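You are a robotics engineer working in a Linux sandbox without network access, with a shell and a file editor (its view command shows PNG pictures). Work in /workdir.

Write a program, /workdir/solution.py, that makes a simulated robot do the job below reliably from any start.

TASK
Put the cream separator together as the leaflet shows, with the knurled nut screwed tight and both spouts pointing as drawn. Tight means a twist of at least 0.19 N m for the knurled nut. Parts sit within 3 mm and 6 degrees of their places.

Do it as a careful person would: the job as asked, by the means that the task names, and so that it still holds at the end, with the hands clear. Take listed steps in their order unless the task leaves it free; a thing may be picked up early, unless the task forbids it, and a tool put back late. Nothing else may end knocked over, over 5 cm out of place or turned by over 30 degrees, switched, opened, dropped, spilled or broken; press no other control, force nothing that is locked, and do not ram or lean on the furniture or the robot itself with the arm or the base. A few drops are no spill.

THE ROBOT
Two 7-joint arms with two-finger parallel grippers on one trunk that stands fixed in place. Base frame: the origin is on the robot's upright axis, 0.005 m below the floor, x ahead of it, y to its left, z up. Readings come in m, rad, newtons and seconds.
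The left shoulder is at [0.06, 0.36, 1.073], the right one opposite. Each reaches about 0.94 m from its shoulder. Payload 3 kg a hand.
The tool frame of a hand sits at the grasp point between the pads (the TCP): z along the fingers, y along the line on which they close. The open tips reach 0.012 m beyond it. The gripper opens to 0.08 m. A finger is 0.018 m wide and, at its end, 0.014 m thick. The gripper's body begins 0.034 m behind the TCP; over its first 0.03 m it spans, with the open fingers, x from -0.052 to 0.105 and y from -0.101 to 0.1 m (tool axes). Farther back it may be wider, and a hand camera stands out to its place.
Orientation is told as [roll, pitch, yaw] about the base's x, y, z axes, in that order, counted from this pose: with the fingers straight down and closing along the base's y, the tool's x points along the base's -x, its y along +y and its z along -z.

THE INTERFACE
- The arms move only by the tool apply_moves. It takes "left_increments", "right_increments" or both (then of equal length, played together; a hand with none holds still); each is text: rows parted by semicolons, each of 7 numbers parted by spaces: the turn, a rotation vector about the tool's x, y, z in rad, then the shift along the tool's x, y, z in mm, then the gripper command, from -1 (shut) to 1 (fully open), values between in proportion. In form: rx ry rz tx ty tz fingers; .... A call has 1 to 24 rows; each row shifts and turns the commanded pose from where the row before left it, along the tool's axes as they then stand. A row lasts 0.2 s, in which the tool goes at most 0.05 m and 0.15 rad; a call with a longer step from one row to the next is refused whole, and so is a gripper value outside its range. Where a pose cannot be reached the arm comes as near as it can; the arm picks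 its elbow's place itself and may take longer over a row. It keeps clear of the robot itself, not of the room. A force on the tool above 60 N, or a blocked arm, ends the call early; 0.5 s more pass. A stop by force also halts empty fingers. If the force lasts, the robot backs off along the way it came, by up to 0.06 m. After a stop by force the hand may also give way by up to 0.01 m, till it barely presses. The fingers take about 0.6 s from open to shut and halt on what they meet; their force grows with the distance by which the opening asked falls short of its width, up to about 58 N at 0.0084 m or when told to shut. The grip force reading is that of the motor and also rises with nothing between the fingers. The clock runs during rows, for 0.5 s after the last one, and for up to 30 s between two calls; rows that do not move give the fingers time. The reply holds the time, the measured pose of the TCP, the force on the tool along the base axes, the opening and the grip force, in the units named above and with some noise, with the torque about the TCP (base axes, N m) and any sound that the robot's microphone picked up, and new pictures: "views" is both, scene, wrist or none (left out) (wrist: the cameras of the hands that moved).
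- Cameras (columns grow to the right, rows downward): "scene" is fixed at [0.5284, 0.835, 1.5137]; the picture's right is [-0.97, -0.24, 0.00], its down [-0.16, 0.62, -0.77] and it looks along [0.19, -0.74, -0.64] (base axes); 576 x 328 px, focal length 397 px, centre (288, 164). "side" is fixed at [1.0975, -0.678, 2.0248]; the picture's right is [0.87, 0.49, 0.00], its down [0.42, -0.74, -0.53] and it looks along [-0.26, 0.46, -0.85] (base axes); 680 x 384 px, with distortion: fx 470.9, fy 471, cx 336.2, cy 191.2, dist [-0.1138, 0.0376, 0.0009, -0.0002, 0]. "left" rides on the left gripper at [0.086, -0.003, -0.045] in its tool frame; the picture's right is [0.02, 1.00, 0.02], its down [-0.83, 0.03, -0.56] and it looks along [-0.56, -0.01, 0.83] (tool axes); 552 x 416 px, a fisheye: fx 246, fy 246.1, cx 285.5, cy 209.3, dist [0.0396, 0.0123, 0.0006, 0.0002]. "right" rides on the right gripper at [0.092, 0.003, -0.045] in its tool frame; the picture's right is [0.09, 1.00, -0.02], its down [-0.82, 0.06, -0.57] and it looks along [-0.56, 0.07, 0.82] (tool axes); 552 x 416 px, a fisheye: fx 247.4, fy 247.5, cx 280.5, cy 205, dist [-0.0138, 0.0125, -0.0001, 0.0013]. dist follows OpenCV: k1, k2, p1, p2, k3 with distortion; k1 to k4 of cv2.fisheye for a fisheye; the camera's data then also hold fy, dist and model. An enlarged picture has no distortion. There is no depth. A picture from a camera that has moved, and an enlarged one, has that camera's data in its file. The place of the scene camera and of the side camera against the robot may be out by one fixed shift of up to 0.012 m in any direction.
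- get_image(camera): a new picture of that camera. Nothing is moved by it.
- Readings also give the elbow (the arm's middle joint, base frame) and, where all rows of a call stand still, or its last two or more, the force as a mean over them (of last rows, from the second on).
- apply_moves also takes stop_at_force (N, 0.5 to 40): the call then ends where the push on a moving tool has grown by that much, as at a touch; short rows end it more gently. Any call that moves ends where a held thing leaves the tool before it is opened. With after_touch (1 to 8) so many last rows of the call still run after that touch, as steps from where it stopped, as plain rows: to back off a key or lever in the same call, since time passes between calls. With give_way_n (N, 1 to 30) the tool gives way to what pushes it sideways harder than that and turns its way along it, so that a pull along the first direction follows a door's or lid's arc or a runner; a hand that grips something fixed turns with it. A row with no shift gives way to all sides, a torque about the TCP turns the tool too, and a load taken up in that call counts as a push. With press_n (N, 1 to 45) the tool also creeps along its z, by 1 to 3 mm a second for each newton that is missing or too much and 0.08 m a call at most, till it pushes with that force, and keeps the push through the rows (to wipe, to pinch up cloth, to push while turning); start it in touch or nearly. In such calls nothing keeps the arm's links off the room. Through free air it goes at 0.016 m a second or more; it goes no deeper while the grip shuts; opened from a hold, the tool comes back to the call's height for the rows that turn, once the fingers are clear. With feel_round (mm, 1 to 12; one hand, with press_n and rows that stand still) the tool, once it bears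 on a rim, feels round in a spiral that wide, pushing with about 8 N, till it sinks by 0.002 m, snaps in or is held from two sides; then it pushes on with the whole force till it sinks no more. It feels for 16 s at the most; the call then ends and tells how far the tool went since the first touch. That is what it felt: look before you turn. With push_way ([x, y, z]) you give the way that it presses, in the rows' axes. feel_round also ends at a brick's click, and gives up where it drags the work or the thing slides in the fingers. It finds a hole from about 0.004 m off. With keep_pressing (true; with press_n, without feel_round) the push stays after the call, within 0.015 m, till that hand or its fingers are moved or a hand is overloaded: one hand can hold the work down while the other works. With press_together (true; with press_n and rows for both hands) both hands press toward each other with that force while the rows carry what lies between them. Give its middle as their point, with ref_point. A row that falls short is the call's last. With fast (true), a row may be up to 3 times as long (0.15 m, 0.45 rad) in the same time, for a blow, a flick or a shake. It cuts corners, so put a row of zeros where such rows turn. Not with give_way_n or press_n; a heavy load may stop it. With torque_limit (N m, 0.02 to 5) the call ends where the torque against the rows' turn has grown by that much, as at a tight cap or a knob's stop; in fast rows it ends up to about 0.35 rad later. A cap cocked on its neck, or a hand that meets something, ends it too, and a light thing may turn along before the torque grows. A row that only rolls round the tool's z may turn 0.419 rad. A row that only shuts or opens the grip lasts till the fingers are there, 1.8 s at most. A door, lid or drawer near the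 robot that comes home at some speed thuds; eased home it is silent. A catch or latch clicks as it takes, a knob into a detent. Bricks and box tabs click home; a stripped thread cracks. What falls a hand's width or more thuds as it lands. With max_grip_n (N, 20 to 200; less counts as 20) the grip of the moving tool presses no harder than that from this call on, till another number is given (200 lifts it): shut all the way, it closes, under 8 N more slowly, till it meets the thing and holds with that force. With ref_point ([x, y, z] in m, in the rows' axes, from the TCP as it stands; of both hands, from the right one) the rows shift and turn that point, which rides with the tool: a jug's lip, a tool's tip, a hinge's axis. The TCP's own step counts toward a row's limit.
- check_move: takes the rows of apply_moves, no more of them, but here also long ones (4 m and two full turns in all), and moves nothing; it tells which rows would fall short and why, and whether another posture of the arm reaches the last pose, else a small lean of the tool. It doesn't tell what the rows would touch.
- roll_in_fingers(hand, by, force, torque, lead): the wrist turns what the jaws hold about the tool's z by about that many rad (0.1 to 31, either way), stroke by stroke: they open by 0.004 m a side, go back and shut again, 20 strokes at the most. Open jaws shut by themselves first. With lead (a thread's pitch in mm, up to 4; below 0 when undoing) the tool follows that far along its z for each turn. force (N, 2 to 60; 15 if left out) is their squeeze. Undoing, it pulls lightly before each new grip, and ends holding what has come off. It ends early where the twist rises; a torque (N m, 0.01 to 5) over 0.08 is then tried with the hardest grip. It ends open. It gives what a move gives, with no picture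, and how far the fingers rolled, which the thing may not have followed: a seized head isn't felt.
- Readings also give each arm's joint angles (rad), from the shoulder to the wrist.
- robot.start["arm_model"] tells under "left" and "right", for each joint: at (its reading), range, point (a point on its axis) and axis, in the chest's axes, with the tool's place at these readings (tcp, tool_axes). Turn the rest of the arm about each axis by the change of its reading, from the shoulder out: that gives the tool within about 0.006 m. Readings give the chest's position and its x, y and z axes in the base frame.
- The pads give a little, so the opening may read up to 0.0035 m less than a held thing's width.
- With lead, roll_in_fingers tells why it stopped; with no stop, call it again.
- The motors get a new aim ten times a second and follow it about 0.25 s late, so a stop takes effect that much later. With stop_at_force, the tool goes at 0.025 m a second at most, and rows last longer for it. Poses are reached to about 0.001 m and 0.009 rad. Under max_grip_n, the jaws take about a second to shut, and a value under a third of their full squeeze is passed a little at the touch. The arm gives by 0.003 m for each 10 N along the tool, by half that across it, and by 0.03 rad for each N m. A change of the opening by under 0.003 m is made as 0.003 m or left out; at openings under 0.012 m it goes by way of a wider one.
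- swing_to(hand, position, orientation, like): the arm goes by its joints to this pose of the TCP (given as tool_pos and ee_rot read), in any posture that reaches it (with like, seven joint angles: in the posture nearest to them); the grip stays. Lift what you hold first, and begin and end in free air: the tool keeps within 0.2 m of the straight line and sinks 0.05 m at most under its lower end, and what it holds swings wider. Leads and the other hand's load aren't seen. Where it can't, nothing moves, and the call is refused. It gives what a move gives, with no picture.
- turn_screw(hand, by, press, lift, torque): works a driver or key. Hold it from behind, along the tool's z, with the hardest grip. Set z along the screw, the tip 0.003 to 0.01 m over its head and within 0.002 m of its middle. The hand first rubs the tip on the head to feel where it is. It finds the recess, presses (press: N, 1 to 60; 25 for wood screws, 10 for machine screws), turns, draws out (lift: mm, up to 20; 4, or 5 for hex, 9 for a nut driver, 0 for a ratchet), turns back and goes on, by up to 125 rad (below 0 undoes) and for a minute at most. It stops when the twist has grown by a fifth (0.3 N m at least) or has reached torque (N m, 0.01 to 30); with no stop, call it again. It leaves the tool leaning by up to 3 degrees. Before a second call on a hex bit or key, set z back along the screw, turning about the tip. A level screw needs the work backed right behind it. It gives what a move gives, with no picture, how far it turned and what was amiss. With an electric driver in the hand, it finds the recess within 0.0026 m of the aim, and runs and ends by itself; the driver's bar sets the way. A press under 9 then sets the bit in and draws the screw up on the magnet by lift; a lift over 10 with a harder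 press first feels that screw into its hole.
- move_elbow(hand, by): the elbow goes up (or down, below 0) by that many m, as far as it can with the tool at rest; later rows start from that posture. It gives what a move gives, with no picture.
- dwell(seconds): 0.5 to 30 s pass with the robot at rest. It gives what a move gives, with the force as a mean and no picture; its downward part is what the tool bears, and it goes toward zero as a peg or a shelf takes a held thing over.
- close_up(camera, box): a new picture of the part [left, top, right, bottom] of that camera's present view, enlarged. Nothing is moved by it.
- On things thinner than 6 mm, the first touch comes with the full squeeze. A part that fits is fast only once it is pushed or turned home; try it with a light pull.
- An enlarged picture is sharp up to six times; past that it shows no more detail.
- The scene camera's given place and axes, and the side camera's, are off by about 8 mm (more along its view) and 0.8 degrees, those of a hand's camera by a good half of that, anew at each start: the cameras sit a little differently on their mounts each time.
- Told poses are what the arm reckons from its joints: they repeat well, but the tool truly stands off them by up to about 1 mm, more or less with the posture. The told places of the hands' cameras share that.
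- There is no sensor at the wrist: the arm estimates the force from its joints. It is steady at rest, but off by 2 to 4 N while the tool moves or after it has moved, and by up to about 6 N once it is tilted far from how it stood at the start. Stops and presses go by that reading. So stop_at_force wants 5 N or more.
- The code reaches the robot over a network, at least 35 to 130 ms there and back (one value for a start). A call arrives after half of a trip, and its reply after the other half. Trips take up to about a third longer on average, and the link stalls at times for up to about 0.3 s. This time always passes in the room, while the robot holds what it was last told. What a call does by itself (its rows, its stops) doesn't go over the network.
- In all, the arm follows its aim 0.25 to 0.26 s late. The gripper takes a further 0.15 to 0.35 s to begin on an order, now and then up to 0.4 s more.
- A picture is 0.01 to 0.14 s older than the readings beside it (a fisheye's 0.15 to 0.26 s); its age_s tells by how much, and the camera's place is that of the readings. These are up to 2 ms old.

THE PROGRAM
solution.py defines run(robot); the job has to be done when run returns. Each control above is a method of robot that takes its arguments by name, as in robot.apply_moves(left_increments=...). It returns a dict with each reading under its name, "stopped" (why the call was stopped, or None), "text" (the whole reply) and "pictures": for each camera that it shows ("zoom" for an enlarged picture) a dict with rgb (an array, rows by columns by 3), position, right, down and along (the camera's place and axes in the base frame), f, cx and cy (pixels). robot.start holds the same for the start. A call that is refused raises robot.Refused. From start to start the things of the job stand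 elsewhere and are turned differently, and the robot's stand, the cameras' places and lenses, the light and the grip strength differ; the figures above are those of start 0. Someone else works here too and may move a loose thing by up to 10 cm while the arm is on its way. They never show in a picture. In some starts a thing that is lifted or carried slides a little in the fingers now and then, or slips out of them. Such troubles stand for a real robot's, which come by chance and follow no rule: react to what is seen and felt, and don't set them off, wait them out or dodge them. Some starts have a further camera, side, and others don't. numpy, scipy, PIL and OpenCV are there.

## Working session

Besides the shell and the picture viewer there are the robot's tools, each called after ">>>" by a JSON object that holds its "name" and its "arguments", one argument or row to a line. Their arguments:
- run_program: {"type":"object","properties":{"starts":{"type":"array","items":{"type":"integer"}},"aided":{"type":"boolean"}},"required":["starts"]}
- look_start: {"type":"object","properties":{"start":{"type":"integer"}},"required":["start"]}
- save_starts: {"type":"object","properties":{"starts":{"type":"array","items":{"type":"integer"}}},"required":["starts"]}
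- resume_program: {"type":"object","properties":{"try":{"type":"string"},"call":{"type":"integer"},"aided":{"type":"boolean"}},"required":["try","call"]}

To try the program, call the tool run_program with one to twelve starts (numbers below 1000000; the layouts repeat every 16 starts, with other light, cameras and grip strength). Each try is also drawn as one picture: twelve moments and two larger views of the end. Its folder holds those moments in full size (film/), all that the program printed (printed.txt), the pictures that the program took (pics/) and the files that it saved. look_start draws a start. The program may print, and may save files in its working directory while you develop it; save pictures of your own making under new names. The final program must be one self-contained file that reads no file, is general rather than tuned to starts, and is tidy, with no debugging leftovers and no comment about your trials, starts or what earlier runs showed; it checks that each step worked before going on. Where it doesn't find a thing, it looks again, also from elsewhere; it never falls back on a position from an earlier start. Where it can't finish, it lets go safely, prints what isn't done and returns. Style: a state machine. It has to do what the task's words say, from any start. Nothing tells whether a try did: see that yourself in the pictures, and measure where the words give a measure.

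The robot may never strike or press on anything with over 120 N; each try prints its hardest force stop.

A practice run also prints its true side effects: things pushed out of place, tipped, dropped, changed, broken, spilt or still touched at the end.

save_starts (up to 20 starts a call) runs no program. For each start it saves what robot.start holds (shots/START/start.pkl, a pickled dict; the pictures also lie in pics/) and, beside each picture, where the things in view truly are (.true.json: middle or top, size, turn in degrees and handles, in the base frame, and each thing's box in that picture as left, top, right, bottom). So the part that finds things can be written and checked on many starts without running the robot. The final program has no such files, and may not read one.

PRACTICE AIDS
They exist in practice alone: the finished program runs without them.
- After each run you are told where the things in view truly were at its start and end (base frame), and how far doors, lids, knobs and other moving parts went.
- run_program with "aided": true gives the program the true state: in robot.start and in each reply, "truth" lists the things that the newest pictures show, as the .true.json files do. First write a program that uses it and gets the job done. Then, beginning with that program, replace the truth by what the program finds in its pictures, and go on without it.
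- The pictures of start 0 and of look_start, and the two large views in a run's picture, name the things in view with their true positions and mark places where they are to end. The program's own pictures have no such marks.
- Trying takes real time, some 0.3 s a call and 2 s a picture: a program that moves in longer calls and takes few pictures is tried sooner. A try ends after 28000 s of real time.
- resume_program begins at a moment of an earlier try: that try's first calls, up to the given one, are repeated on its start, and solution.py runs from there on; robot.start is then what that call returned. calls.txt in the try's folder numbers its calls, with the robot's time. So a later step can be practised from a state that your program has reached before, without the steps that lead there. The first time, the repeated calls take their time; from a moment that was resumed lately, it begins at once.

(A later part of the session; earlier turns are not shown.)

```bash
cd /workdir/dev && cat src/30_vision.py
```

```text
# ---------------------------------------------------------------------------------------------
# Seeing
# ---------------------------------------------------------------------------------------------

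def sample(image, pixels):
    """The image's values at pixel places of any array shape; zero outside it."""
    flat = pixels.reshape(-1, 2)
    padded = np.zeros((-(-max(len(flat), 1) // 512) * 512, 2), np.float32)
    padded[:len(flat)] = flat
    values = cv2.remap(image, padded.reshape(-1, 512, 2), None, cv2.INTER_LINEAR)
    values = values.reshape(len(padded), -1)
    return values[:len(flat)].reshape(*pixels.shape[:-1], values.shape[1])


def camera_pose(picture):
    pose = shift(*picture["position"])
    axes = np.stack([picture["right"], picture["down"], picture["along"]], 1)
    pose[:3, :3] = Rotation.from_matrix(axes).as_matrix()
    return pose


def lens_pixels(lens, points):
    """Where points, given in the camera's frame, show in its picture."""
    x, y, z = points[..., 0], points[..., 1], points[..., 2]
    if lens.get("model") == "fisheye":
        off_axis = np.hypot(x, y) + 1e-9
        angle = np.arctan2(off_axis, z)
        gain = angle * np.polyval([*lens["dist"][::-1], 1.0], angle ** 2) / off_axis
    else:
        gain = 1 / np.maximum(z, 1e-3)
    return np.stack([lens["cx"] - 0.5 + lens["f"] * gain * x,
                     lens["cy"] - 0.5 + lens.get("fy", lens["f"]) * gain * y], -1)


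class View:
    """A hand camera's picture, with the poses of the camera (eye) and the tool."""

    def __init__(self, picture, tool, mount, opening):
        self.picture, self.tool, self.eye = picture, tool, tool @ mount
        self.gripper = finger_boxes(opening)
        self.blurred = {}

    @cached_property
    def gradient(self):
        image = cv2.GaussianBlur(np.sqrt(self.picture["rgb"].astype(np.float32) + 4), (0, 0), 1.1)
        return cv2.Sobel(image, -1, 1, 0) / 8, cv2.Sobel(image, -1, 0, 1) / 8

    @cached_property
    def grain(self):
        """The gradient below which an edge can't be told from noise."""
        across, down = self.gradient
        strength = np.sqrt((across ** 2 + down ** 2).sum(2))
        return 2.6 * np.quantile(np.append(strength[strength > 1e-3], 0.02), 0.35)

    @cached_property
    def edge_map(self):
        """Thinned edges, as the cosine and sine of twice their normal's angle."""
        across, down = self.gradient
        xx, xy, yy = (across ** 2).sum(2), (across * down).sum(2), (down ** 2).sum(2)
        spread = np.hypot(xx - yy, 2 * xy) + 1e-9
        strength = np.sqrt((xx + yy + spread) / 2)
        angle = np.arctan2(2 * xy, xx - yy) / 2
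        here = np.dstack(np.indices(strength.shape)[::-1])
        normal = np.dstack([np.cos(angle), np.sin(angle)])
        ridge = ((strength >= sample(strength, here + normal)[..., 0])
                 & (strength > sample(strength, here - normal)[..., 0]))
        weight = ridge * strength ** 4 / (strength ** 4 + self.grain ** 4) / spread
        return np.dstack([weight * (xx - yy), weight * 2 * xy]).astype(np.float32)

    @cached_property
    def colours(self):
        image = cv2.GaussianBlur(self.picture["rgb"].astype(np.float32), (0, 0), 1.0)
        red, green, blue = np.log(image + 6).transpose(2, 0, 1)
        masks = {"red": red - green > 0.45,
                 "blue": (blue - red > 0.4) & (blue - green > 0.15),
                 "yellow": (green - blue > 0.4) & (abs(red - green - 0.28) < 0.33)}
        plain = ~(masks["red"] | masks["blue"] | masks["yellow"])
        greenness = green - (red + blue) / 2
        table = np.quantile(np.append(greenness[plain], 0), 0.8)
        masks["grey"] = plain & (greenness < table - 0.08)
        masks["pale"] = (red > green) & ~masks["red"]
        return {name: mask.astype(np.float32) for name, mask in masks.items()}

    def pixels(self, points):
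        return lens_pixels(self.picture, apply(inverse(self.eye), points))

    def pixel_size(self, point):
        """The length that one pixel covers at a point."""
        ends = self.pixels(np.array([point, point + MM * self.eye[:3, 0]]))
        return MM / np.linalg.norm(ends[1] - ends[0])

    def shows(self, points):
        """Which points lie in the picture and aren't behind the gripper."""
        pixels = self.pixels(points)
        seen = ((pixels > 3) & (pixels < np.array(self.picture["rgb"].shape[1::-1]) - 4)).all(1)
        eye = place_of(inverse(self.tool) @ self.eye)
        rays = apply(inverse(self.tool), points) - eye + 1e-9
        for low, high in self.gripper:
            ends = np.stack([(low - eye - MM / 2) / rays, (high - eye + MM / 2) / rays])
            enters, leaves = ends.min(0).max(1), ends.max(0).min(1)
            seen &= ~((enters < leaves) & (enters < 1) & (leaves > 0))
        return seen

    def project_edges(self, points, tangents):
        pixels = self.pixels(points)
        along = unit(self.pixels(points + 1e-4 * tangents) - pixels)
        return pixels, np.stack([-along[..., 1], along[..., 0]], -1)

    def agreement(self, pixels, normals, blur):
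        """About 1 where the picture has an edge with that normal, about 0 elsewhere."""
        if blur not in self.blurred:
            self.blurred[blur] = cv2.GaussianBlur(self.edge_map, (0, 0), blur) * blur * 2.5
        found = sample(self.blurred[blur], pixels)
        x, y = normals[..., 0], normals[..., 1]
        return np.minimum(found[..., 0] * (x * x - y * y) + found[..., 1] * 2 * x * y, 1.0)

    def nearest_edges(self, pixels, normals, window):
        """Looks for an edge along each normal; gives whether there is one, and where."""
        offsets = steps(window + 0.5, 0.5)
        probes = pixels[:, None] + offsets[:, None] * normals[:, None]
        across, down = (sample(image, probes) for image in self.gradient)
        strength = np.linalg.norm(across * normals[:, None, :1] + down * normals[:, None, 1:], axis=2)
        whole = np.sqrt((across ** 2 + down ** 2).sum(2))[:, 1:-1]
        before, at, after = strength[:, :-2], strength[:, 1:-1], strength[:, 2:]
        peak = (at >= before) & (at > after) & (at > 0.7 * self.grain) & (at > 0.85 * whole)
        worth = peak * np.sqrt(at) * np.exp(-(offsets[1:-1] / window) ** 2)
        best = np.arange(len(pixels)), worth.argmax(1)
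        fine = 0.25 * (before - after)[best] / np.minimum((before - 2 * at + after)[best], -1e-9)
        return worth[best] > 0, pixels + normals * (offsets[best[1] + 1] + fine)[:, None]


def outline(view, body, others=()):
    """The body's edges that the view should show, as points and tangents in the base frame."""
    samples, eye = body.shape.samples, place_of(view.eye)
    points = apply(body.drawing, samples[:, :3])
    tangents = samples[:, 3:6] @ body.pose[:3, :3].T
    bulge = unit(np.cross(tangents, eye - points)) * samples[:, 6:] * body.size
    rounded = samples[:, 6] > 0
    points = np.vstack([points + bulge, (points - bulge)[rounded]])
    tangents = np.vstack([tangents, tangents[rounded]])
    seen = view.shows(points)
    for blocker in (body, *others):
        seen[seen] = ~blocker.hides(points[seen], eye)
    return points[seen], tangents[seen]


def rate(view, points, tangents, blur):
    """How well each of many outlines matches the picture."""
    scores = view.agreement(*view.project_edges(points, tangents), max(1, round(blur)))
    return scores.sum(1) / max(points.shape[1], 20)


def search(view, guesses, span, others=(), axes=np.eye(3)):
    """The best match among the guessed bodies, each shifted by up to span along two axes."""
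    pixel = view.pixel_size(guesses[0].middle)
    step = max(span / 14, 1.5 * pixel)
    best = guesses[0].at(guesses[0].pose, -1.0)
    for body in guesses:
        points, tangents = outline(view, body, others)
        moved = np.zeros(3)
        for reach, stride, skip in ((span, step, 2), (2 * step, max(step / 4, pixel), 1)):
            shifts = moved + grid(steps(reach, stride), steps(reach, stride)) @ axes.T
            ratings = rate(view, points[::skip] + shifts[:, None], tangents[::skip],
                           0.7 * stride / pixel)
            moved = shifts[ratings.argmax()]
        if ratings.max() > best.match:
            best = body.at(shift(*moved) @ body.pose, ratings.max())
    return best


def pair_edges(view, body, window, others=()):
    """Points of the body's drawing with the edge pixels found for them, and the edges' normals."""
    points, tangents = outline(view, body, others)
    pixels, normals = view.project_edges(points, tangents)
    found, pixels = view.nearest_edges(pixels, normals, window)
    return apply(inverse(body.drawing), points[found]), pixels[found], normals[found]


def misfit(view, eye, body, pairs):
    points, pixels, normals = pairs
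    shown = lens_pixels(view.picture, apply(inverse(eye) @ body.drawing, points))
    return ((shown - pixels) * normals).sum(1)


def solve(errors, values, leeway, tolerances=(2.0, 1.0, 0.7)):
    """Robust least squares on errors in pixels; each value is expected within its leeway of 0."""
    leeway = np.asarray(leeway, float)
    free = np.flatnonzero(leeway)
    values = np.array(values, float)
    for tolerance in tolerances:
        now = errors(values)
        slopes = np.stack([(errors(values + 1e-6 * np.eye(len(values))[i]) - now) / 1e-6
                           for i in free], 1) * leeway[free]
        weights = 0.3 / (1 + (now / tolerance) ** 2)
        normal = slopes.T @ (slopes * weights[:, None]) + np.eye(len(free))
        pull = slopes.T @ (now * weights) + values[free] / leeway[free]
        values[free] -= np.linalg.solve(normal, pull) * leeway[free]
    return values


def match_of(views, body, others=()):
    scores = np.concatenate([view.agreement(*view.project_edges(*outline(view, body, others)), 1)
                             for view in views])
    return scores.sum() / max(len(scores), 25)


def refine(views, body, leeway, others=(), windows=(4, 2.5, 2), frame=None):
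    """Fits a body's pose to the views; leeway limits its shift and turn along the frame's axes."""
    def posed(values):
        return body.at(moved_in(shift(*body.middle) if frame is None else frame, body.pose, values))

    def errors(values):
        return np.concatenate([misfit(view, view.eye, posed(values), pairs)
                               for view, pairs in zip(views, paired)])

    leeway = np.array(leeway, float)
    leeway[5] *= body.shape.period > 0 or frame is not None
    change = np.zeros(6)
    for window in windows:
        paired = [pair_edges(view, posed(change), window, others) for view in views]
        change = solve(errors, change, leeway)
    return body.at(posed(change).pose, match_of(views, posed(change), others))


def swarm(view, body, leeway, frame, others, draws):
    """The best few of many random poses round the body's, drawn ever more narrowly."""
    points, tangents = outline(view, body, others)
    points, tangents = apply(inverse(frame), points[::2]), tangents[::2] @ frame[:3, :3]
    moves = np.zeros((1, 6))
    for spread, blur, keep in ((1.2, 1.2, 40), (0.4, 0.8, 20), (0.15, 0.5, 10), (0.06, 0.3, 5)):
        count = 4000 // len(moves)
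        scatter = draws.laplace(size=(len(moves), count, 6)) * np.linspace(0, 1, count)[:, None] ** 0.3
        moves = (moves[:, None] + spread * scatter * leeway).reshape(-1, 6)
        turns = Rotation.from_rotvec(-moves[:, 3:]).as_matrix()
        ratings = rate(view, apply(frame, points @ turns + moves[:, None, :3]),
                       tangents @ turns @ frame[:3, :3].T, blur * MM / view.pixel_size(body.middle))
        ranking = np.argsort(0.005 * abs(moves / leeway).sum(1) - ratings)
        if count < len(moves):
            ranking = ranking[np.sort(np.unique(ranking // count, return_index=True)[1])]
        moves = moves[ranking[:keep]]
    return [body.at(moved_in(frame, body.pose, move)) for move in moves]


def hunt(view, body, leeway, frame, others=()):
    """Finds a body that may be shifted and turned any way, by about leeway in the frame."""
    draws = np.random.default_rng(0)
    for _ in range(3):
        guesses = [body] + swarm(view, body, leeway, frame, others, draws)
        body = best_of([refine([view], guess, leeway, others, (3, 2), frame) for guess in guesses], -1)
        if body.match > 0.7:
            break
    return body


HELD_ACROSS = (0.0012, 0.0003, 0.0025, 0.01, 0.08, 0.01)
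HELD_BY_WALL = (0.0015, 0.0005, 0.002, 0.025, 0.05, 0.06)
NEAR_ITS_SEAT = (0.0025, 0.0025, 0.003, 0.05, 0.05, 0.08)
ON_ITS_LEVEL = (0.01, 0.01, 0, 0, 0, 0.1)
UPRIGHT = (0.01, 0.01, 0.01, 0, 0, 0.1)


def best_of(bodies, least):
    """The body that matches best, or None where none matches that well."""
    return max((body for body in bodies if body.match > least), key=lambda body: body.match, default=None)


def stands_free(body, others):
    return all(apart(body.pose, other.pose) > 0.7 * (body.radius + other.radius) for other in others)


def colour_share(view, body, shifts):
    """How much of the body's face has its colour, at each of many shifts."""
    face = circle(*body.shape.face)[:, :3]
    face = apply(body.drawing, face[::len(face) // 8])
    return sample(view.colours[body.shape.colour], view.pixels(face + shifts[:, None])).mean((1, 2))


def spun(body, angles):
    return [body.at(body.pose @ turn(z=angle)) for angle in angles]


def candidates(view, body, span, count, others=()):
    """The places within span of the body's pose where the picture looks most like it."""
    step = 2.5 * view.pixel_size(body.middle)
    shifts = grid(steps(span, step), steps(span, step))
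    shifts = shifts[colour_share(view, body, shifts) > 0.55]
    cells = np.floor(shifts[:, :2] / 0.12) @ [1, 1000]
    headings = np.arange(0, np.pi, 0.2) if body.shape is PLUG else [0.0]
    ratings = np.zeros((len(headings), len(shifts)))
    for (row, guess), cell in product(enumerate(spun(body, headings)), np.unique(cells)):
        inside = cells == cell
        centre = shifts[inside].mean(0)
        points, tangents = outline(view, guess.at(shift(*centre) @ guess.pose))
        skip = len(points) // 70 + 1
        ratings[row, inside] = rate(view, points[::skip] + shifts[inside, None] - centre,
                                    tangents[::skip], 2)
    found = []
    while len(found) < count and ratings.size and ratings.max() > 0.25:
        row, column = np.unravel_index(ratings.argmax(), ratings.shape)
        ratings[:, np.linalg.norm(shifts - shifts[column], axis=1) < 0.015] = 0
        guess = body.at(shift(*shifts[column]) @ body.pose @ turn(z=headings[row]))
        guess = search(view, [guess], 3 * step, others)
        if body.shape.period > np.pi:
            guess = best_heading([view], guess, np.pi)
        found.append(refine([view], guess, (0.01, 0.01, 0.001, 0, 0, 0.1), others, (2.5, 2)))
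    return found


def best_heading(views, body, span):
    """The body turned about its axis till what stands out of it matches best."""
    samples = body.shape.samples
    samples = samples[np.hypot(samples[:, 0], samples[:, 1]) > body.shape.radius + 1]

    def rating(guess):
        points, tangents = apply(guess.drawing, samples[:, :3]), samples[:, 3:6] @ guess.pose[:3, :3].T
        total = 0.0
        for view in views:
            pixels, normals = view.project_edges(points, tangents)
            total += view.agreement(pixels, normals, 2).mean()
            total += sample(view.colours[body.shape.colour], pixels).mean()
        return total

    return max(spun(body, steps(span, 0.015)), key=rating)


def drawn_direction(view, plan, colour):
    """The heading of the spout of that colour in the leaflet's view from above, or None."""
    points = np.vstack([apply(turn(z=0.011 * radius), circle(radius, 0)[:, :3]) for radius in range(94, 118)])
    weights = sample(view.colours[colour], view.pixels(apply(plan.drawing, points)))[:, 0]
    x, y, _ = weights @ unit(points)
    if 0.015 < weights.mean() < 0.06 and np.hypot(x, y) > 0.98 * weights.sum():
        return np.arctan2(y, x)
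    return None


def calibrate(sightings, mount, base):
    """Finds the camera's true seat on the hand, and the base's place and size with it.

    Each sighting is a view, with the base or the fingers as fitted to that view alone. Gives the
    mount, the base and the remaining error in pixels.
    """
    def model(values):
        fitted = Body(BASE, shift(*values[6:9]) @ base.pose, base.size * (1 + values[9]))
        return mount @ shift(*values[:3]) @ turn(*values[3:6]), fitted

    def errors(values):
        seat, fitted = model(values)
        return np.concatenate([
            misfit(view, view.tool @ seat, fitted if seen.shape is BASE else seen.at(view.tool), pairs)
            for (view, seen), pairs in zip(sightings, paired)])

    paired = [pair_edges(view, seen, 2) for view, seen in sightings]
    leeway = [0.003] * 3 + [0.005] * 3 + [0.01] * 3 + [0.05]
    values = solve(errors, np.zeros(10), leeway, (50, 10, 3, 3, 2))
    return *model(values), np.median(abs(errors(values)))
```

```bash
cd /workdir/dev && cat src/40_hand.py
```

```text
# ---------------------------------------------------------------------------------------------
# Moving
# ---------------------------------------------------------------------------------------------

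class Setback(Exception):
    """A step didn't work out."""


ARM_SPAN = 0.714                    # shoulder to wrist, just short of a stretched elbow
WRIST_BACK, WRIST_ASIDE = 0.207, 0.088      # the wrist's place, from the TCP
WIDE_OPEN = 0.08
PICTURE_AGE = 0.4                   # the arm has to stand still this long before a picture


def lean_and_yaw(tool):
    """Splits a tool pose into a turn about the upright and the lean that follows it."""
    axis = np.cross(-UP, tool[:3, 2])
    lean = unit(axis) * np.arctan2(np.linalg.norm(axis), -tool[2, 2])
    return lean, heading_of(turn(*-lean) @ tool @ FINGERS_DOWN)


def tool_pose(place, yaw=0.0, pitch=0.0):
    return standing(place, yaw) @ turn(y=pitch) @ FINGERS_DOWN


class Hand:
    def __init__(self, robot, side):
        self.robot, self.side = robot, side
        self.outward = 1 if side == "left" else -1
        self.read(robot.start)
        self.aim, self.jaw = self.pose, WIDE_OPEN
        self.lens = robot.start["pictures"][side]
        self.told_mount = self.mount = inverse(self.pose) @ camera_pose(self.lens)
        model = robot.start["arm_model"][side]
        self.shoulder = np.add(robot.start["chest position"], model["point"][0])
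        self.twist_range = np.sort(np.sign(model["axis"][6][2]) * np.array(model["range"][6]))
        self.rest = tool_pose((0.42, 0.52 * self.outward, 1.17))
        self.base = None            # the separator's base, as this arm measures it

    def read(self, reply):
        self.reply = reply
        self.pose = shift(*reply[f"{self.side}_tool_pos"])
        self.pose[:3, :3] = Rotation.from_euler("xyz", reply[f"{self.side}_ee_rot"]).as_matrix()
        self.pose = self.pose @ FINGERS_DOWN
        self.opening = reply[f"{self.side}_opening"]
        self.force = np.array(reply[f"{self.side}_wrist_force"])
        self.torque = np.array(reply[f"{self.side}_torque"])
        return reply

    def bearing(self, place):
        return np.arctan2(place[1] - self.shoulder[1], place[0] - self.shoulder[0])

    def twist(self, tool):
        """About how far the last joint is turned at a pose."""
        middle = self.twist_range.mean()
        return middle + wrapped(lean_and_yaw(tool)[1] - self.bearing(place_of(tool)) - middle)

    def spare_reach(self, tool):
        x, y, z = apply(inverse(tool), self.shoulder)
        return ARM_SPAN - np.hypot(np.hypot(x, y) - WRIST_ASIDE, z + WRIST_BACK)

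    def strain(self, tool):
        """0 for an easy pose, rising toward the arm's limits, and infinite beyond them."""
        reach = self.spare_reach(tool)
        twist = np.ptp(self.twist_range) / 2 - abs(self.twist(tool) - self.twist_range.mean()) - 0.2
        if reach < 0 or twist < 0:
            return np.inf
        return max(0, 1 - reach / 0.02) ** 2 + 0.5 * max(0, 1 - twist / 0.3)

    def way_to(self, goal):
        """Poses from here to the goal, turning the way that the last joint allows."""
        ends = [np.r_[place_of(tool), lean_and_yaw(tool)[0],
                      self.twist(tool) + self.bearing(place_of(tool))] for tool in (self.aim, goal)]
        change = ends[1] - ends[0]
        count = int(max(np.linalg.norm(change[:2]) / 0.025, np.linalg.norm(change[3:]) / 0.12)) + 2
        return [shift(*at[:3]) @ turn(*at[3:6]) @ turn(z=at[6]) @ FINGERS_DOWN
                for at in np.linspace(*ends, count)]

    def move(self, *goals, pace=0.045, spin=0.14, **options):
        """Goes through the poses in straight lines. Tells whether it did so without a stop."""
        poses = [self.aim]
        for goal in goals:
            start, step = poses[-1], inverse(poses[-1]) @ goal
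            count = int(max(np.linalg.norm(place_of(step)) / pace,
                            np.linalg.norm(turn_of(step)) / spin)) + 1
            poses += [between(start, goal, (i + 1) / count) for i in range(count)]
        for first in range(0, len(poses) - 1, 24):
            leg = poses[first:first + 25]
            rows = [[*turn_of(step), *place_of(step) / MM, 2 * self.jaw / WIDE_OPEN - 1]
                    for step in (inverse(a) @ b for a, b in zip(leg, leg[1:]))]
            text = "; ".join(" ".join(f"{value:.5f}" for value in row) for row in rows)
            self.read(self.robot.apply_moves(**{f"{self.side}_increments": text}, **options))
            if self.reply["stopped"] or "out of reach" in self.reply["text"]:
                self.aim = self.nearest_on(leg)
                return False
            self.aim = leg[-1]
        return True

    def nearest_on(self, poses):
        """Where along the poses a stopped move has left the commanded pose."""
        def gap(pose):
            miss = inverse(pose) @ self.pose
            return np.hypot(np.linalg.norm(place_of(miss)), 0.1 * np.linalg.norm(turn_of(miss)))

        nearest = min((between(a, b, share) for a, b in zip(poses, poses[1:])
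                       for share in np.linspace(0, 1, 21)), key=gap)
        return nearest if gap(nearest) < 0.004 else self.pose

    def settle(self, goal, point=(0, 0, 0), within=0.3 * MM):
        """Moves in free air till a point of the tool is where the goal pose has it."""
        self.move(goal, pace=0.02)
        for _ in range(3):
            error = apply(self.pose, point) - apply(goal, point)
            twist = turn_of(self.pose @ inverse(goal))
            twist *= abs(twist) > 0.007
            if np.linalg.norm(error * (1, 1, 0.5)) < within and not twist.any():
                break
            self.aim = nudged(goal, 0.7 * np.r_[error, twist], apply(goal, point))
            self.move(goal)

    def feel_to(self, goal, force=6.0, pace=0.002):
        """Goes to the goal gently. Tells whether it got there without touching anything."""
        return self.move(goal, pace=pace, stop_at_force=force)

    def press_down(self, force, rows, **options):
        way = (self.aim[:3, :3].T @ -UP).tolist()
        self.move(*[self.aim] * rows, press_n=force, push_way=way, **options)
        self.aim = self.pose

    def rise(self, by, **options):
        return self.move(shift(z=by) @ self.aim, **options)

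    def set_jaw(self, opening, **options):
        self.jaw = float(np.clip(opening, 0, WIDE_OPEN))
        self.move(self.aim, **options)

    def viewpoint(self, target, distance, yaw, pitch, aside):
        """The tool pose from which the camera has the target that far ahead and aside."""
        tool = tool_pose((0, 0, 0), yaw, pitch)
        return shift(*(target - apply(tool @ self.mount, (aside, 0, distance)))) @ tool

    def look(self, target=None, radius=None):
        """A picture: the whole view, or an enlarged one of a ball round the target."""
        time.sleep(PICTURE_AGE)
        if target is None:
            picture = self.robot.get_image(camera=self.side)["pictures"][self.side]
        else:
            seen = apply(inverse(self.pose @ self.mount), target)
            half = max(42, self.lens["f"] * np.arctan2(radius, np.linalg.norm(seen)))
            size = np.array(self.lens["rgb"].shape[1::-1])
            centre = np.clip(lens_pixels(self.lens, seen), half, size - half)
            box = [int(edge) for edge in (*(centre - half), *(centre + half))]
            picture = self.robot.close_up(camera=self.side, box=box)["pictures"]["zoom"]
        tool = camera_pose(picture) @ inverse(self.told_mount)
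        return View(picture, tool, self.mount, self.opening)

    def hull(self, opening):
        """Points on the underside and the sides of the hand, in the tool frame."""
        camera = place_of(self.told_mount)
        boxes = finger_boxes(opening) + [
            ((-0.032, -0.035, -0.105), (0.06, 0.035, -0.078)),
            ((-0.053, -0.017, -0.08), (-0.03, 0.017, -0.044)),
            (camera + (-0.016, -0.015, -0.035), camera + (0.026, 0.015, 0.004)),
            ((-0.06, -0.09, -0.2), (0.06, 0.09, -0.105))]
        return np.vstack([grid(*(np.linspace(a, b, int((b - a) / spacing) + 2)
                                 for a, b, spacing in zip(low, high, (0.015, 0.012, 0.04))))
                          for low, high in boxes])

    def forearm(self, tool):
        """Points under the wrist and the forearm, in the base frame."""
        toward = unit(apply(inverse(tool), self.shoulder) * (1, 1, 0))
        wrist = apply(tool, toward * WRIST_ASIDE - UP * WRIST_BACK)
        frame = standing(wrist, self.bearing(wrist)) @ turn(y=0.2)
        return apply(frame, grid(np.arange(-0.2, 0.05, 0.04), (-0.07, 0, 0.07), (-0.06,)))


def columns(body):
    """Upright columns that cover a body, as rows of x, y, radius and the height of the top."""
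    shape = body.shape
    if tilt_of(body.pose) > 0.3:
        return [[*body.middle[:2], body.extent, body.middle[2] + body.extent]]
    spots = [(0, r, z) for r, z in shape.profile
             if not any(r2 >= r and z2 >= z and (r2, z2) != (r, z) for r2, z2 in shape.profile)]
    for low, high in shape.boxes:
        top = high[2] if shape is PLUG else high[2] + 10
        spots += [(x, high[1] + 2, top) for x in np.linspace(low[0] + 6, high[0] - 6, 5)]
    return [[*apply(body.drawing, (x, 0, z))[:2], r * body.size, apply(body.drawing, (x, 0, z))[2]]
            for x, r, z in spots]


def gaps(points, obstacles):
    """For each point and column: how far the point is beside it, and how far above it."""
    beside = np.hypot(points[:, None, 0] - obstacles[:, 0], points[:, None, 1] - obstacles[:, 1])
    return beside - obstacles[:, 2], points[:, None, 2] - obstacles[:, 3]


def clearance(points, obstacles):
    return np.maximum(*gaps(points, obstacles)).min()


def body_points(body):
    """Points that span a body, in its own frame."""
    points = [circle(r, z)[::3, :3] for r, z in body.shape.profile]
    points += [grid(np.linspace(low[0], high[0], 5), (low[1], high[1]), (low[2] - 4,))
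               for low, high in body.shape.boxes]
    return np.vstack(points) * body.size
```

```bash
cd /workdir/dev && sed -n 1,420p src/50_job.py
```

```text
# ---------------------------------------------------------------------------------------------
# The job
# ---------------------------------------------------------------------------------------------

@dataclass(eq=False)
class Step:
    """One picture of the leaflet. Heights are those of the part's foot, in mm over the table."""
    shape: Shape
    onto: Shape                     # the part that centres it
    seat: float
    clear: float                    # above this height it passes over all that is built


STEPS = [
    Step(BOWL, BASE, 72, 88),
    Step(RING, BOWL, 80.4, 158),
    *(Step(DISC, BOWL, 82 + 4.35 * i, 146) for i in range(4)),
    Step(TOP_DISC, BOWL, 99.4, 146),
    Step(HOOD, BOWL, 84, 146),
    Step(NUT, BOWL, 134, 146),
    Step(MILK, BASE, 66, 146),
    Step(CREAM, MILK, 112, 146),
    Step(CHAMBER, CREAM, 142, 148),
    Step(FLOAT, CHAMBER, 155.4, 188),
    Step(TANK, CHAMBER, 182, 188),
    Step(PLUG, TANK, 186, 261),
]
SPINDLE_FLATS, RING_RELEASE, THREAD_START, TUBE_TOP = 84, 96, 139, 146
LEVELS = {DISC: 19, TOP_DISC: 19, RING: 19, NUT: 10, PLUG: 10, HOLDER: 10}  # on the drying board
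ALL_LEVELS = np.array([0, 10, 19])
USUAL_TABLE = 0.74
SURVEY_SPOTS = [(0.6, 0.15), (0.86, 0.15), (0.86, 0.45), (0.6, 0.45)]       # mirrored on the right
BASE_VIEWS = [(0.34, 0, 0.3, 0), (0.21, 1.3, 0, 0), (0.3, 0.7, -0.3, 0), (0.2, 0.2, -0.15, 0.1),
              (0.18, 0, 0, 0), (0.2, -0.2, -0.15, -0.1), (0.3, -0.7, -0.3, 0), (0.21, -1.3, 0, 0)]
RING_LEAN = 0.5                     # keeps the hand off the bowl's tube when it lays the ring in
NUT_TORQUE, NUT_PITCH = 0.32, 1.5   # well over the 0.19 N m asked, as the torque reading is coarse
SEEN = 0.35                         # the least match that counts as having seen a thing
MOST_SETBACKS = 8                   # in one step


@dataclass(eq=False)
class Grip:
    hand: Hand
    tool: np.ndarray                # the tool's pose when the jaws shut
    held: np.ndarray                # the part's pose in the tool frame
    opening: float                  # the jaws' opening on the way in
    width: float = 0.0              # their opening on the part; 0 while they don't hold it


class Assembly:
    """The state machine. Each state is a method that returns the next state."""

    def __init__(self, robot):
        self.robot = robot
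        self.hands = [Hand(robot, "right"), Hand(robot, "left")]
        self.hand = self.hands[0]
        self.size, self.table = MM, USUAL_TABLE
        self.heading = 0.0          # of the base
        self.rails = None           # heading of the rails that the ring lies on
        self.table_top = None       # the area between the parts, which is known to be table
        self.drawn = {}             # headings on the leaflet, counted from the base's
        self.todo = list(STEPS)
        self.built, self.loose, self.fixtures = [], [], []
        self.part = self.grip = self.goal = None
        self.setbacks, self.failed_grips = 0, []

    def run(self):
        state = self.find_base
        while state:
            state = self.advance(state)

    def advance(self, state):
        try:
            return state()
        except (Setback, self.robot.Refused) as trouble:
            print(f"{state.__name__}: {trouble}")
            self.setbacks += 1
            if state == self.finish:
                return None
            return self.recover if self.setbacks <= MOST_SETBACKS else self.finish

    # ----- Helpers -----

    @property
    def step(self):
        return self.todo[0]

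    @property
    def holding(self):
        return bool(self.grip and self.grip.width and self.hand.opening > 0.5 * self.grip.width)

    def obstacles(self, without=None, floor=0.0):
        rows = [[0.7, 0.0, 2.0, self.table + floor]]
        for body in self.built + self.loose:
            if body is not without:
                rows += columns(body)
        return np.array(rows + self.fixtures)

    def neighbours(self, body):
        return [other for other in self.built + self.loose
                if other is not self.part and apart(other.pose, body.pose) < 0.2]

    def use(self, hand):
        """Makes this the working hand and gets the other one out of its way."""
        for other in self.hands:
            if other is not hand and apart(other.aim, other.rest) > 0.02:
                self.hand = other
                self.travel(other.rest)
        self.hand = hand

    def nearest_hand(self, place):
        return min(self.hands, key=lambda hand: np.linalg.norm(hand.shoulder - place)
                   - 0.05 * (hand is self.hand))

    def travel(self, goal):
        """Takes the hand to the goal, higher than any loose part and over all else in between."""
        hand = self.hand
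        points = hand.hull(hand.opening)
        if self.holding:
            points = np.vstack([points, apply(self.grip.held, body_points(self.part))])
        obstacles = self.obstacles(floor=90 * self.size)
        way = hand.way_to(goal)
        heights = []
        for tool in way:
            beside, above = gaps(np.vstack([apply(tool, points), hand.forearm(tool)]), obstacles)
            heights.append(tool[2, 3] + max(0.0, 0.02 - above[beside < 0.02].min()))
        index = np.arange(len(way))
        heights = (heights - 0.03 * np.maximum(abs(index[:, None] - index) - 1, 0)).max(1)
        way = [shift(z=z - tool[2, 3]) @ tool for tool, z in zip(way, heights)]
        if not hand.move(*way, goal):
            raise Setback(f"the {hand.side} arm was stopped on its way")

    def view_of(self, target, distance, radius, yaw=0.0, pitch=0.0, aside=0.0):
        """Goes to look at a target, from as near to the asked side as the arm reaches."""
        hand = self.hand
        ahead = hand.bearing(target)
        poses = [hand.viewpoint(target, distance, ahead + yaw * share, pitch - back, aside)
                 for share in (1, 0.7, 0.4, 0) for back in np.arange(0, 0.85 - 0.5 * share, 0.05)]
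        hand.jaw = WIDE_OPEN
        self.travel(next((tool for tool in poses if hand.strain(tool) < 0.6), poses[-1]))
        return hand.look(target, radius)

    def tool_at(self, height):
        """The tool's pose with the held part on the separator's axis, its foot at that height."""
        return self.goal @ shift(z=height * self.size) @ inverse(self.grip.held)

    def foot_height(self):
        return ((self.hand.pose @ self.grip.held)[2, 3] - self.goal[2, 3]) / self.size

    # ----- Getting to know the scene -----

    def find_base(self):
        self.use(self.hands[0])
        for y in (-0.05, -0.25, 0.12):
            spot = np.array([0.72, y + 0.01 * self.setbacks, self.table])
            view = self.view_of(spot, 0.52, 0.27, -0.4, 0.2)
            found = [body for size in np.arange(0.88, 1.13, 0.04) * MM
                     for body in candidates(view, Body(BASE, standing(spot), size), 0.3, 1)]
            best = best_of(found, 0.45)
            if best:
                self.built, self.size = [best], best.size
                return self.measure_base
        raise Setback("the separator's base wasn't found")

    def measure_base(self):
        """A hand views the base from several sides, and its own fingers, which calibrates it."""
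        self.use(next(hand for hand in self.hands if hand.base is None))
        hand, base = self.hand, self.built[0]
        first = hand is self.hands[0]
        sightings = []
        for distance, yaw, pitch, aside in BASE_VIEWS:
            view = self.view_of(apply(base.drawing, UP * 55), distance, 0.025 + 0.25 * distance,
                                yaw + 0.05 * self.setbacks, pitch, aside)
            sizes = base.size * (1 + steps(0.08 if sightings else 0.12, 0.02))
            seen = search(view, [Body(BASE, base.pose, size) for size in sizes], 0.025)
            seen = refine([view], seen, UPRIGHT)
            if seen.match > SEEN:
                base = seen if first and not sightings else base
                sightings.append((view, seen))
        views = [view for view, _ in sightings]
        if len(views) < len(BASE_VIEWS) - 2:
            raise Setback("the base wasn't seen well enough")
        hand.mount, base, _ = calibrate(sightings, hand.told_mount, base)
        mount, base, error = calibrate(sightings + self.see_fingers(), hand.told_mount, base)
        hand.mount = mount if error < 2 else hand.told_mount
        if error >= 2:
            raise Setback("the views of the base don't agree")
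        hand.base = base
        if not first:
            return self.survey
        for view in views:
            view.eye = view.tool @ hand.mount
        bolts = best_heading(views, Body(BOLTS, base.pose, base.size), np.pi / 2)
        bolts = refine(views, bolts, (0.0005, 0.0005, 0.0005, 0, 0, 0.1))
        self.built, self.size = [base], base.size
        self.heading, self.table = heading_of(bolts.pose), base.pose[2, 3]
        return self.read_leaflet

    def see_fingers(self):
        hand, sightings = self.hand, []
        for side in (-1, 1):
            view = hand.look(apply(hand.pose, (0, side * 0.05, -0.008)), 0.03)
            view.gripper = []
            seen = search(view, [Body(FINGERS, view.tool, MM)], 0.004, axes=view.eye[:3, :3])
            sightings.append((view, refine([view], seen, UPRIGHT)))
        return [(view, seen) for view, seen in sightings if seen.match > SEEN]

    def read_leaflet(self):
        """Finds the leaflet's view from above and reads the spouts' directions off it."""
        behind = standing(place_of(self.built[0].pose), self.heading)
        for y, yaw, pitch in ((-0.08, -0.3, 0), (0.0, 0.3, 0.2), (-0.2, -0.7, 0.2), (0.15, 0, -0.2)):
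            sheet = behind @ shift(0.28, y, 0.04) @ turn(y=-np.pi / 3)
            view = self.view_of(place_of(sheet), 0.42, 0.16, yaw + 0.1 * self.setbacks, pitch)
            plan = best_of([body for size in np.arange(0.24, 0.35, 0.015) * MM
                            for body in candidates(view, Body(PLAN, sheet, size), 0.2, 1)], 0.25)
            if plan is None:
                continue
            view = self.view_of(plan.middle, 0.3, 0.05, yaw, pitch)
            sizes = plan.size * (1 + steps(0.08, 0.02))
            plan = search(view, [Body(PLAN, plan.pose, size) for size in sizes], 0.012)
            plan = refine([view], plan, (0.01, 0.01, 0.01, 0.02, 0.05, 0.15), (), (5, 4, 2.5, 2))
            drawn = {shape: drawn_direction(view, plan, shape.colour) for shape in (MILK, CREAM)}
            if plan.match > SEEN and None not in drawn.values():
                self.drawn = {**drawn, PLUG: np.pi / 2}
                face = apply(plan.pose, grid(np.arange(0, 0.3, 0.05), np.arange(-0.04, 0.42, 0.04)))
                self.fixtures += [[x + 0.025, y, 0.04, z] for x, y, z in face]
                return self.measure_base
        raise Setback("the spouts' directions couldn't be read off the leaflet")

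    def survey(self):
        """Looks the table over and notes where each loose part lies."""
        wanted = [step.shape for step in self.todo] + [HOLDER]
        found = []
        for hand in sorted(self.hands, key=lambda hand: hand is not self.hand):
            self.use(hand)
            for x, y in SURVEY_SPOTS:
                spot = np.array([x, y * hand.outward - 0.02, self.table])
                view = self.view_of(spot + UP * 0.03, 0.48, 0.21, -hand.bearing(spot), 1.04 - 1.15 * x)
                for shape in dict.fromkeys(wanted):
                    guess = Body(shape, standing(spot + UP * LEVELS.get(shape, 0) * self.size), self.size)
                    found += candidates(view, guess, 0.22, wanted.count(shape) + 1, self.built)
        self.loose = []
        for body in sorted(found, key=lambda body: -body.match):
            if body.shape in wanted and body.match > SEEN and stands_free(body, self.loose + self.built):
                wanted.remove(body.shape)
                self.loose.append(body)
        discs = [place_of(body.pose) for body in self.loose if body.shape is DISC]
        if self.rails is None:
            if len(discs) < 2:
                raise Setback("the drying board wasn't found")
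            self.rails = np.median([np.arctan2(b[1] - a[1], b[0] - a[0])
                                    for a, b in product(discs, discs) if b[1] > a[1]])
            self.table_top = Delaunay([body.middle[:2] for body in self.built + self.loose
                                       if body.match > 0.55 or body.shape in (BASE, DISC)])
            board = [apply(standing(disc, self.rails), (0, -0.036, 0)) for disc in discs]
            self.fixtures += [[x, y, 0.085, self.table + 0.004] for x, y, _ in board]
        return self.choose

    def look_for(self):
        """Looks for the part that is due: round its last place first, then all over the table."""
        shape = self.step.shape
        spots = [np.array([x, y * side, self.table]) for x, y in SURVEY_SPOTS for side in (-1, 1)]
        if self.part and self.part.shape is shape:
            spots.insert(0, np.array([*self.part.middle[:2], self.table]))
            self.loose = [body for body in self.loose if body is not self.part]
            if apart(self.part.pose, self.hand.base.pose) < 0.1 and self.seen_on_seat():
                return self.check
        for spot in sorted(spots, key=lambda spot: np.linalg.norm(spot - spots[0])):
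            self.use(self.nearest_hand(spot))
            view = self.view_of(spot + UP * 0.02, 0.42, 0.19, 0.5 * np.sin(2 * self.setbacks - 2), 0.25)
            found = [body for level in ALL_LEVELS * self.size for body in candidates(
                view, Body(shape, standing(spot + UP * level), self.size), 0.22, 5, self.built)]
            best = best_of([body for body in found if stands_free(body, self.loose + self.built)], 0.45)
            if best:
                self.part = best
                self.loose.append(best)
                return self.choose
        raise Setback(f"the {shape.name} wasn't found")

    def seen_on_seat(self):
        self.goal = standing(place_of(self.hand.base.pose), heading_of(self.part.pose))
        seated = self.part.at(self.goal @ shift(z=self.step.seat * self.size))
        return self.inspect(seated, 0.0).match > 0.45

    # ----- Taking a part -----

    def grips(self, hand, part):
        """Ways to take a standing part, each with a cost."""
        shape = part.shape
        opening = min(WIDE_OPEN, shape.grip_width * part.size + (0.012 if shape is RING else 0.016))
        fingers = shift(z=TIP) @ FINGERS_DOWN
        yaws = np.radians(np.arange(0, 360, 7.5))
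        if shape in (RING, PLUG):
            yaws = (self.rails + np.pi / 2 if shape is RING else heading_of(part.pose)) + yaws[::24]
        for yaw in yaws:
            centre = standing(apply(part.drawing, UP * shape.grip_z), yaw)
            if not shape.grip_radius:
                for lean in steps(shape.lean, 0.075):
                    height = TIP * np.cos(lean) + 0.008 * abs(np.sin(lean))
                    tool = centre @ shift(z=height) @ turn(y=lean) @ FINGERS_DOWN
                    yield 3 * abs(lean), Grip(hand, tool, inverse(tool) @ part.pose, opening)
                continue
            for side in (-1, 1):
                wall = centre @ shift(y=side * shape.grip_radius * part.size)
                if shape is RING:
                    held = inverse(wall @ turn(x=-side * RING_LEAN) @ fingers) @ part.pose
                    yield 0, Grip(hand, wall @ fingers, held, opening)
                elif not shape.period or abs(wrapped(yaw + side * np.pi / 2 - heading_of(part.pose))) > 0.55:
                    for lean in np.arange(0, 0.31, 0.05):
                        yield 12 * lean, Grip(hand, wall @ turn(x=-side * lean) @ fingers,
                                              inverse(wall @ fingers) @ part.pose, opening)

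    def plan_seating(self, grip):
        """What it costs to put the gripped part on, and the heading at which that is best done."""
        hand, step = grip.hand, self.step
        drawn = self.heading + self.drawn.get(step.shape, 0.0)
        options = []
        for off in np.radians(np.arange(-180, 180, 15)):
            axis = standing(place_of(hand.base.pose), drawn + off)
            tools = [axis @ shift(z=height * self.size) @ inverse(grip.held)
                     for height in (step.seat - 3, step.clear + 30)]
            cost = max(hand.strain(tool) for tool in tools)
            cost += 0.1 * abs(hand.twist(tools[0]) - hand.twist(grip.tool))
            if step.shape.period and abs(wrapped(off, step.shape.period)) > 0.01:
                cost += 3 + abs(wrapped(off, step.shape.period))
            options.append((cost, drawn + off))
        return min(options)

    def plan_grip(self, part):
        """The best grip that has room, or None. One that can't reach the seat comes last."""
        obstacles = self.obstacles(part)
        obstacles = obstacles[gaps(part.middle[None], obstacles)[0][0] < 0.35]
        options = [(cost + max(hand.strain(grip.tool), hand.strain(shift(z=0.12) @ grip.tool))
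                    + 0.2 * (hand is not self.hand), grip)
                   for hand in self.hands for cost, grip in self.grips(hand, part)]
        best, least = None, np.inf
        for cost, grip in sorted(options, key=lambda option: option[0]):
            if cost >= least:
                break
            points = np.vstack([apply(grip.tool, grip.hand.hull(grip.opening)), grip.hand.forearm(grip.tool)])
            room = clearance(points, obstacles)
            if room < 0.003:
                continue
            cost += 0.02 / min(room, 0.012) - 0.02 / 0.012
            cost += 2 * sum(np.linalg.norm(turn_of(inverse(tool) @ grip.tool)) < 0.5
                            for tool in self.failed_grips)
            if cost < least and part.shape is self.step.shape:
                cost += min(self.plan_seating(grip)[0], 8)
            if cost < least:
                best, least = grip, cost
        return best

    def choose(self):
        """Picks the next part and its grip; where there is no room, a neighbour to move away."""
        if not self.todo:
            return self.finish
        parts = [body for body in self.loose if body.shape is self.step.shape]
        if not parts:
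            return self.look_for
        parts.sort(key=lambda body: apart(body.pose, self.built[0].pose))
        in_the_way = [body for body in self.loose if body not in parts and body.shape is not HOLDER
                      and apart(body.pose, parts[0].pose) < 0.08 + body.extent]
        for part in parts + sorted(in_the_way, key=lambda body: -body.top):
            self.part, self.grip = part, self.plan_grip(part)
            if self.grip:
                return self.approach
        raise Setback(f"the {self.step.shape.name} can't be reached")

    def approach(self):
        """Goes over the part and measures its place from two heights."""
        part, grip, hand = self.part, self.grip, self.grip.hand
        self.use(hand)
        hand.jaw = WIDE_OPEN
        levels = hand.base.pose[2, 3] + ALL_LEVELS * self.size
        others = self.neighbours(part)
        seen, views = part, []
        for go, height, span in ((self.travel, 0.08, 0.02), (hand.move, 0.02, 0.006)):
            go(shift(z=part.top + TIP + height - grip.tool[2, 3]) @ grip.tool)
            views.append(hand.look(seen.middle, 0.8 * part.extent + span + 0.005))
            seen = search(views[-1], spun(seen, steps(0.1 * bool(part.shape.period), 0.05)), span, others)
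            seen = refine(views[-1:], seen, UPRIGHT, others)
            if seen.match < SEEN:
                raise Setback(f"the {part.shape.name} is no longer where it was")
        seen = refine(views, seen, UPRIGHT, others)
        level = levels[abs(levels - seen.pose[2, 3]).argmin()]
        if abs(level - seen.pose[2, 3]) < 0.003:
            sight = seen.middle - place_of(views[-1].eye)
            seen.pose[:3, 3] += sight * (level - seen.pose[2, 3]) / sight[2]
            seen = refine(views, seen, ON_ITS_LEVEL, others, (2.5, 2))
        grip.tool = seen.pose @ inverse(part.pose) @ grip.tool
        if part.shape.grip_z < 0 and level < levels[-1]:
            raised = shift(z=0.0005 - part.shape.grip_z * part.size) @ grip.tool
            grip.tool, grip.held = raised, inverse(raised) @ grip.tool @ grip.held
        strayed = np.linalg.norm(seen.middle - part.middle) > 0.006
        part.pose = seen.pose
        return self.choose if strayed else self.take

    def take(self):
        part, grip, hand = self.part, self.grip, self.hand
        width = part.shape.grip_width * part.size
        self.failed_grips.append(grip.tool)
        hand.jaw = grip.opening
        hand.settle(shift(z=part.top + TIP + 0.004 - grip.tool[2, 3]) @ grip.tool, within=0.5 * MM)
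        if not (hand.feel_to(grip.tool, 8, 0.005) or hand.feel_to(grip.tool, 8)):
            if hand.pose[2, 3] > grip.tool[2, 3] + 0.0015:
                raise Setback(f"the hand met something on its way to the {part.shape.name}")
        if part.shape is RING:
            hand.set_jaw(width - 0.0012, max_grip_n=200)    # squeezed harder, it goes out of round
        else:
            hand.set_jaw(0, max_grip_n=200 if part.shape.grip_radius else 40)
        if not max(width - 0.005, 0.0007) < hand.opening < width + 0.003:
            raise Setback(f"the {part.shape.name} isn't between the fingers")
        grip.width = hand.opening
        self.loose.remove(part)
        if part.shape in (DISC, TOP_DISC):
            self.fixtures.append([*part.pose[:2, 3], 0.015, part.pose[2, 3] + 0.02])    # its peg
        if not hand.rise(0.03, pace=0.01):
            raise Setback(f"the {part.shape.name} didn't come up with the hand")
        return self.carry
```

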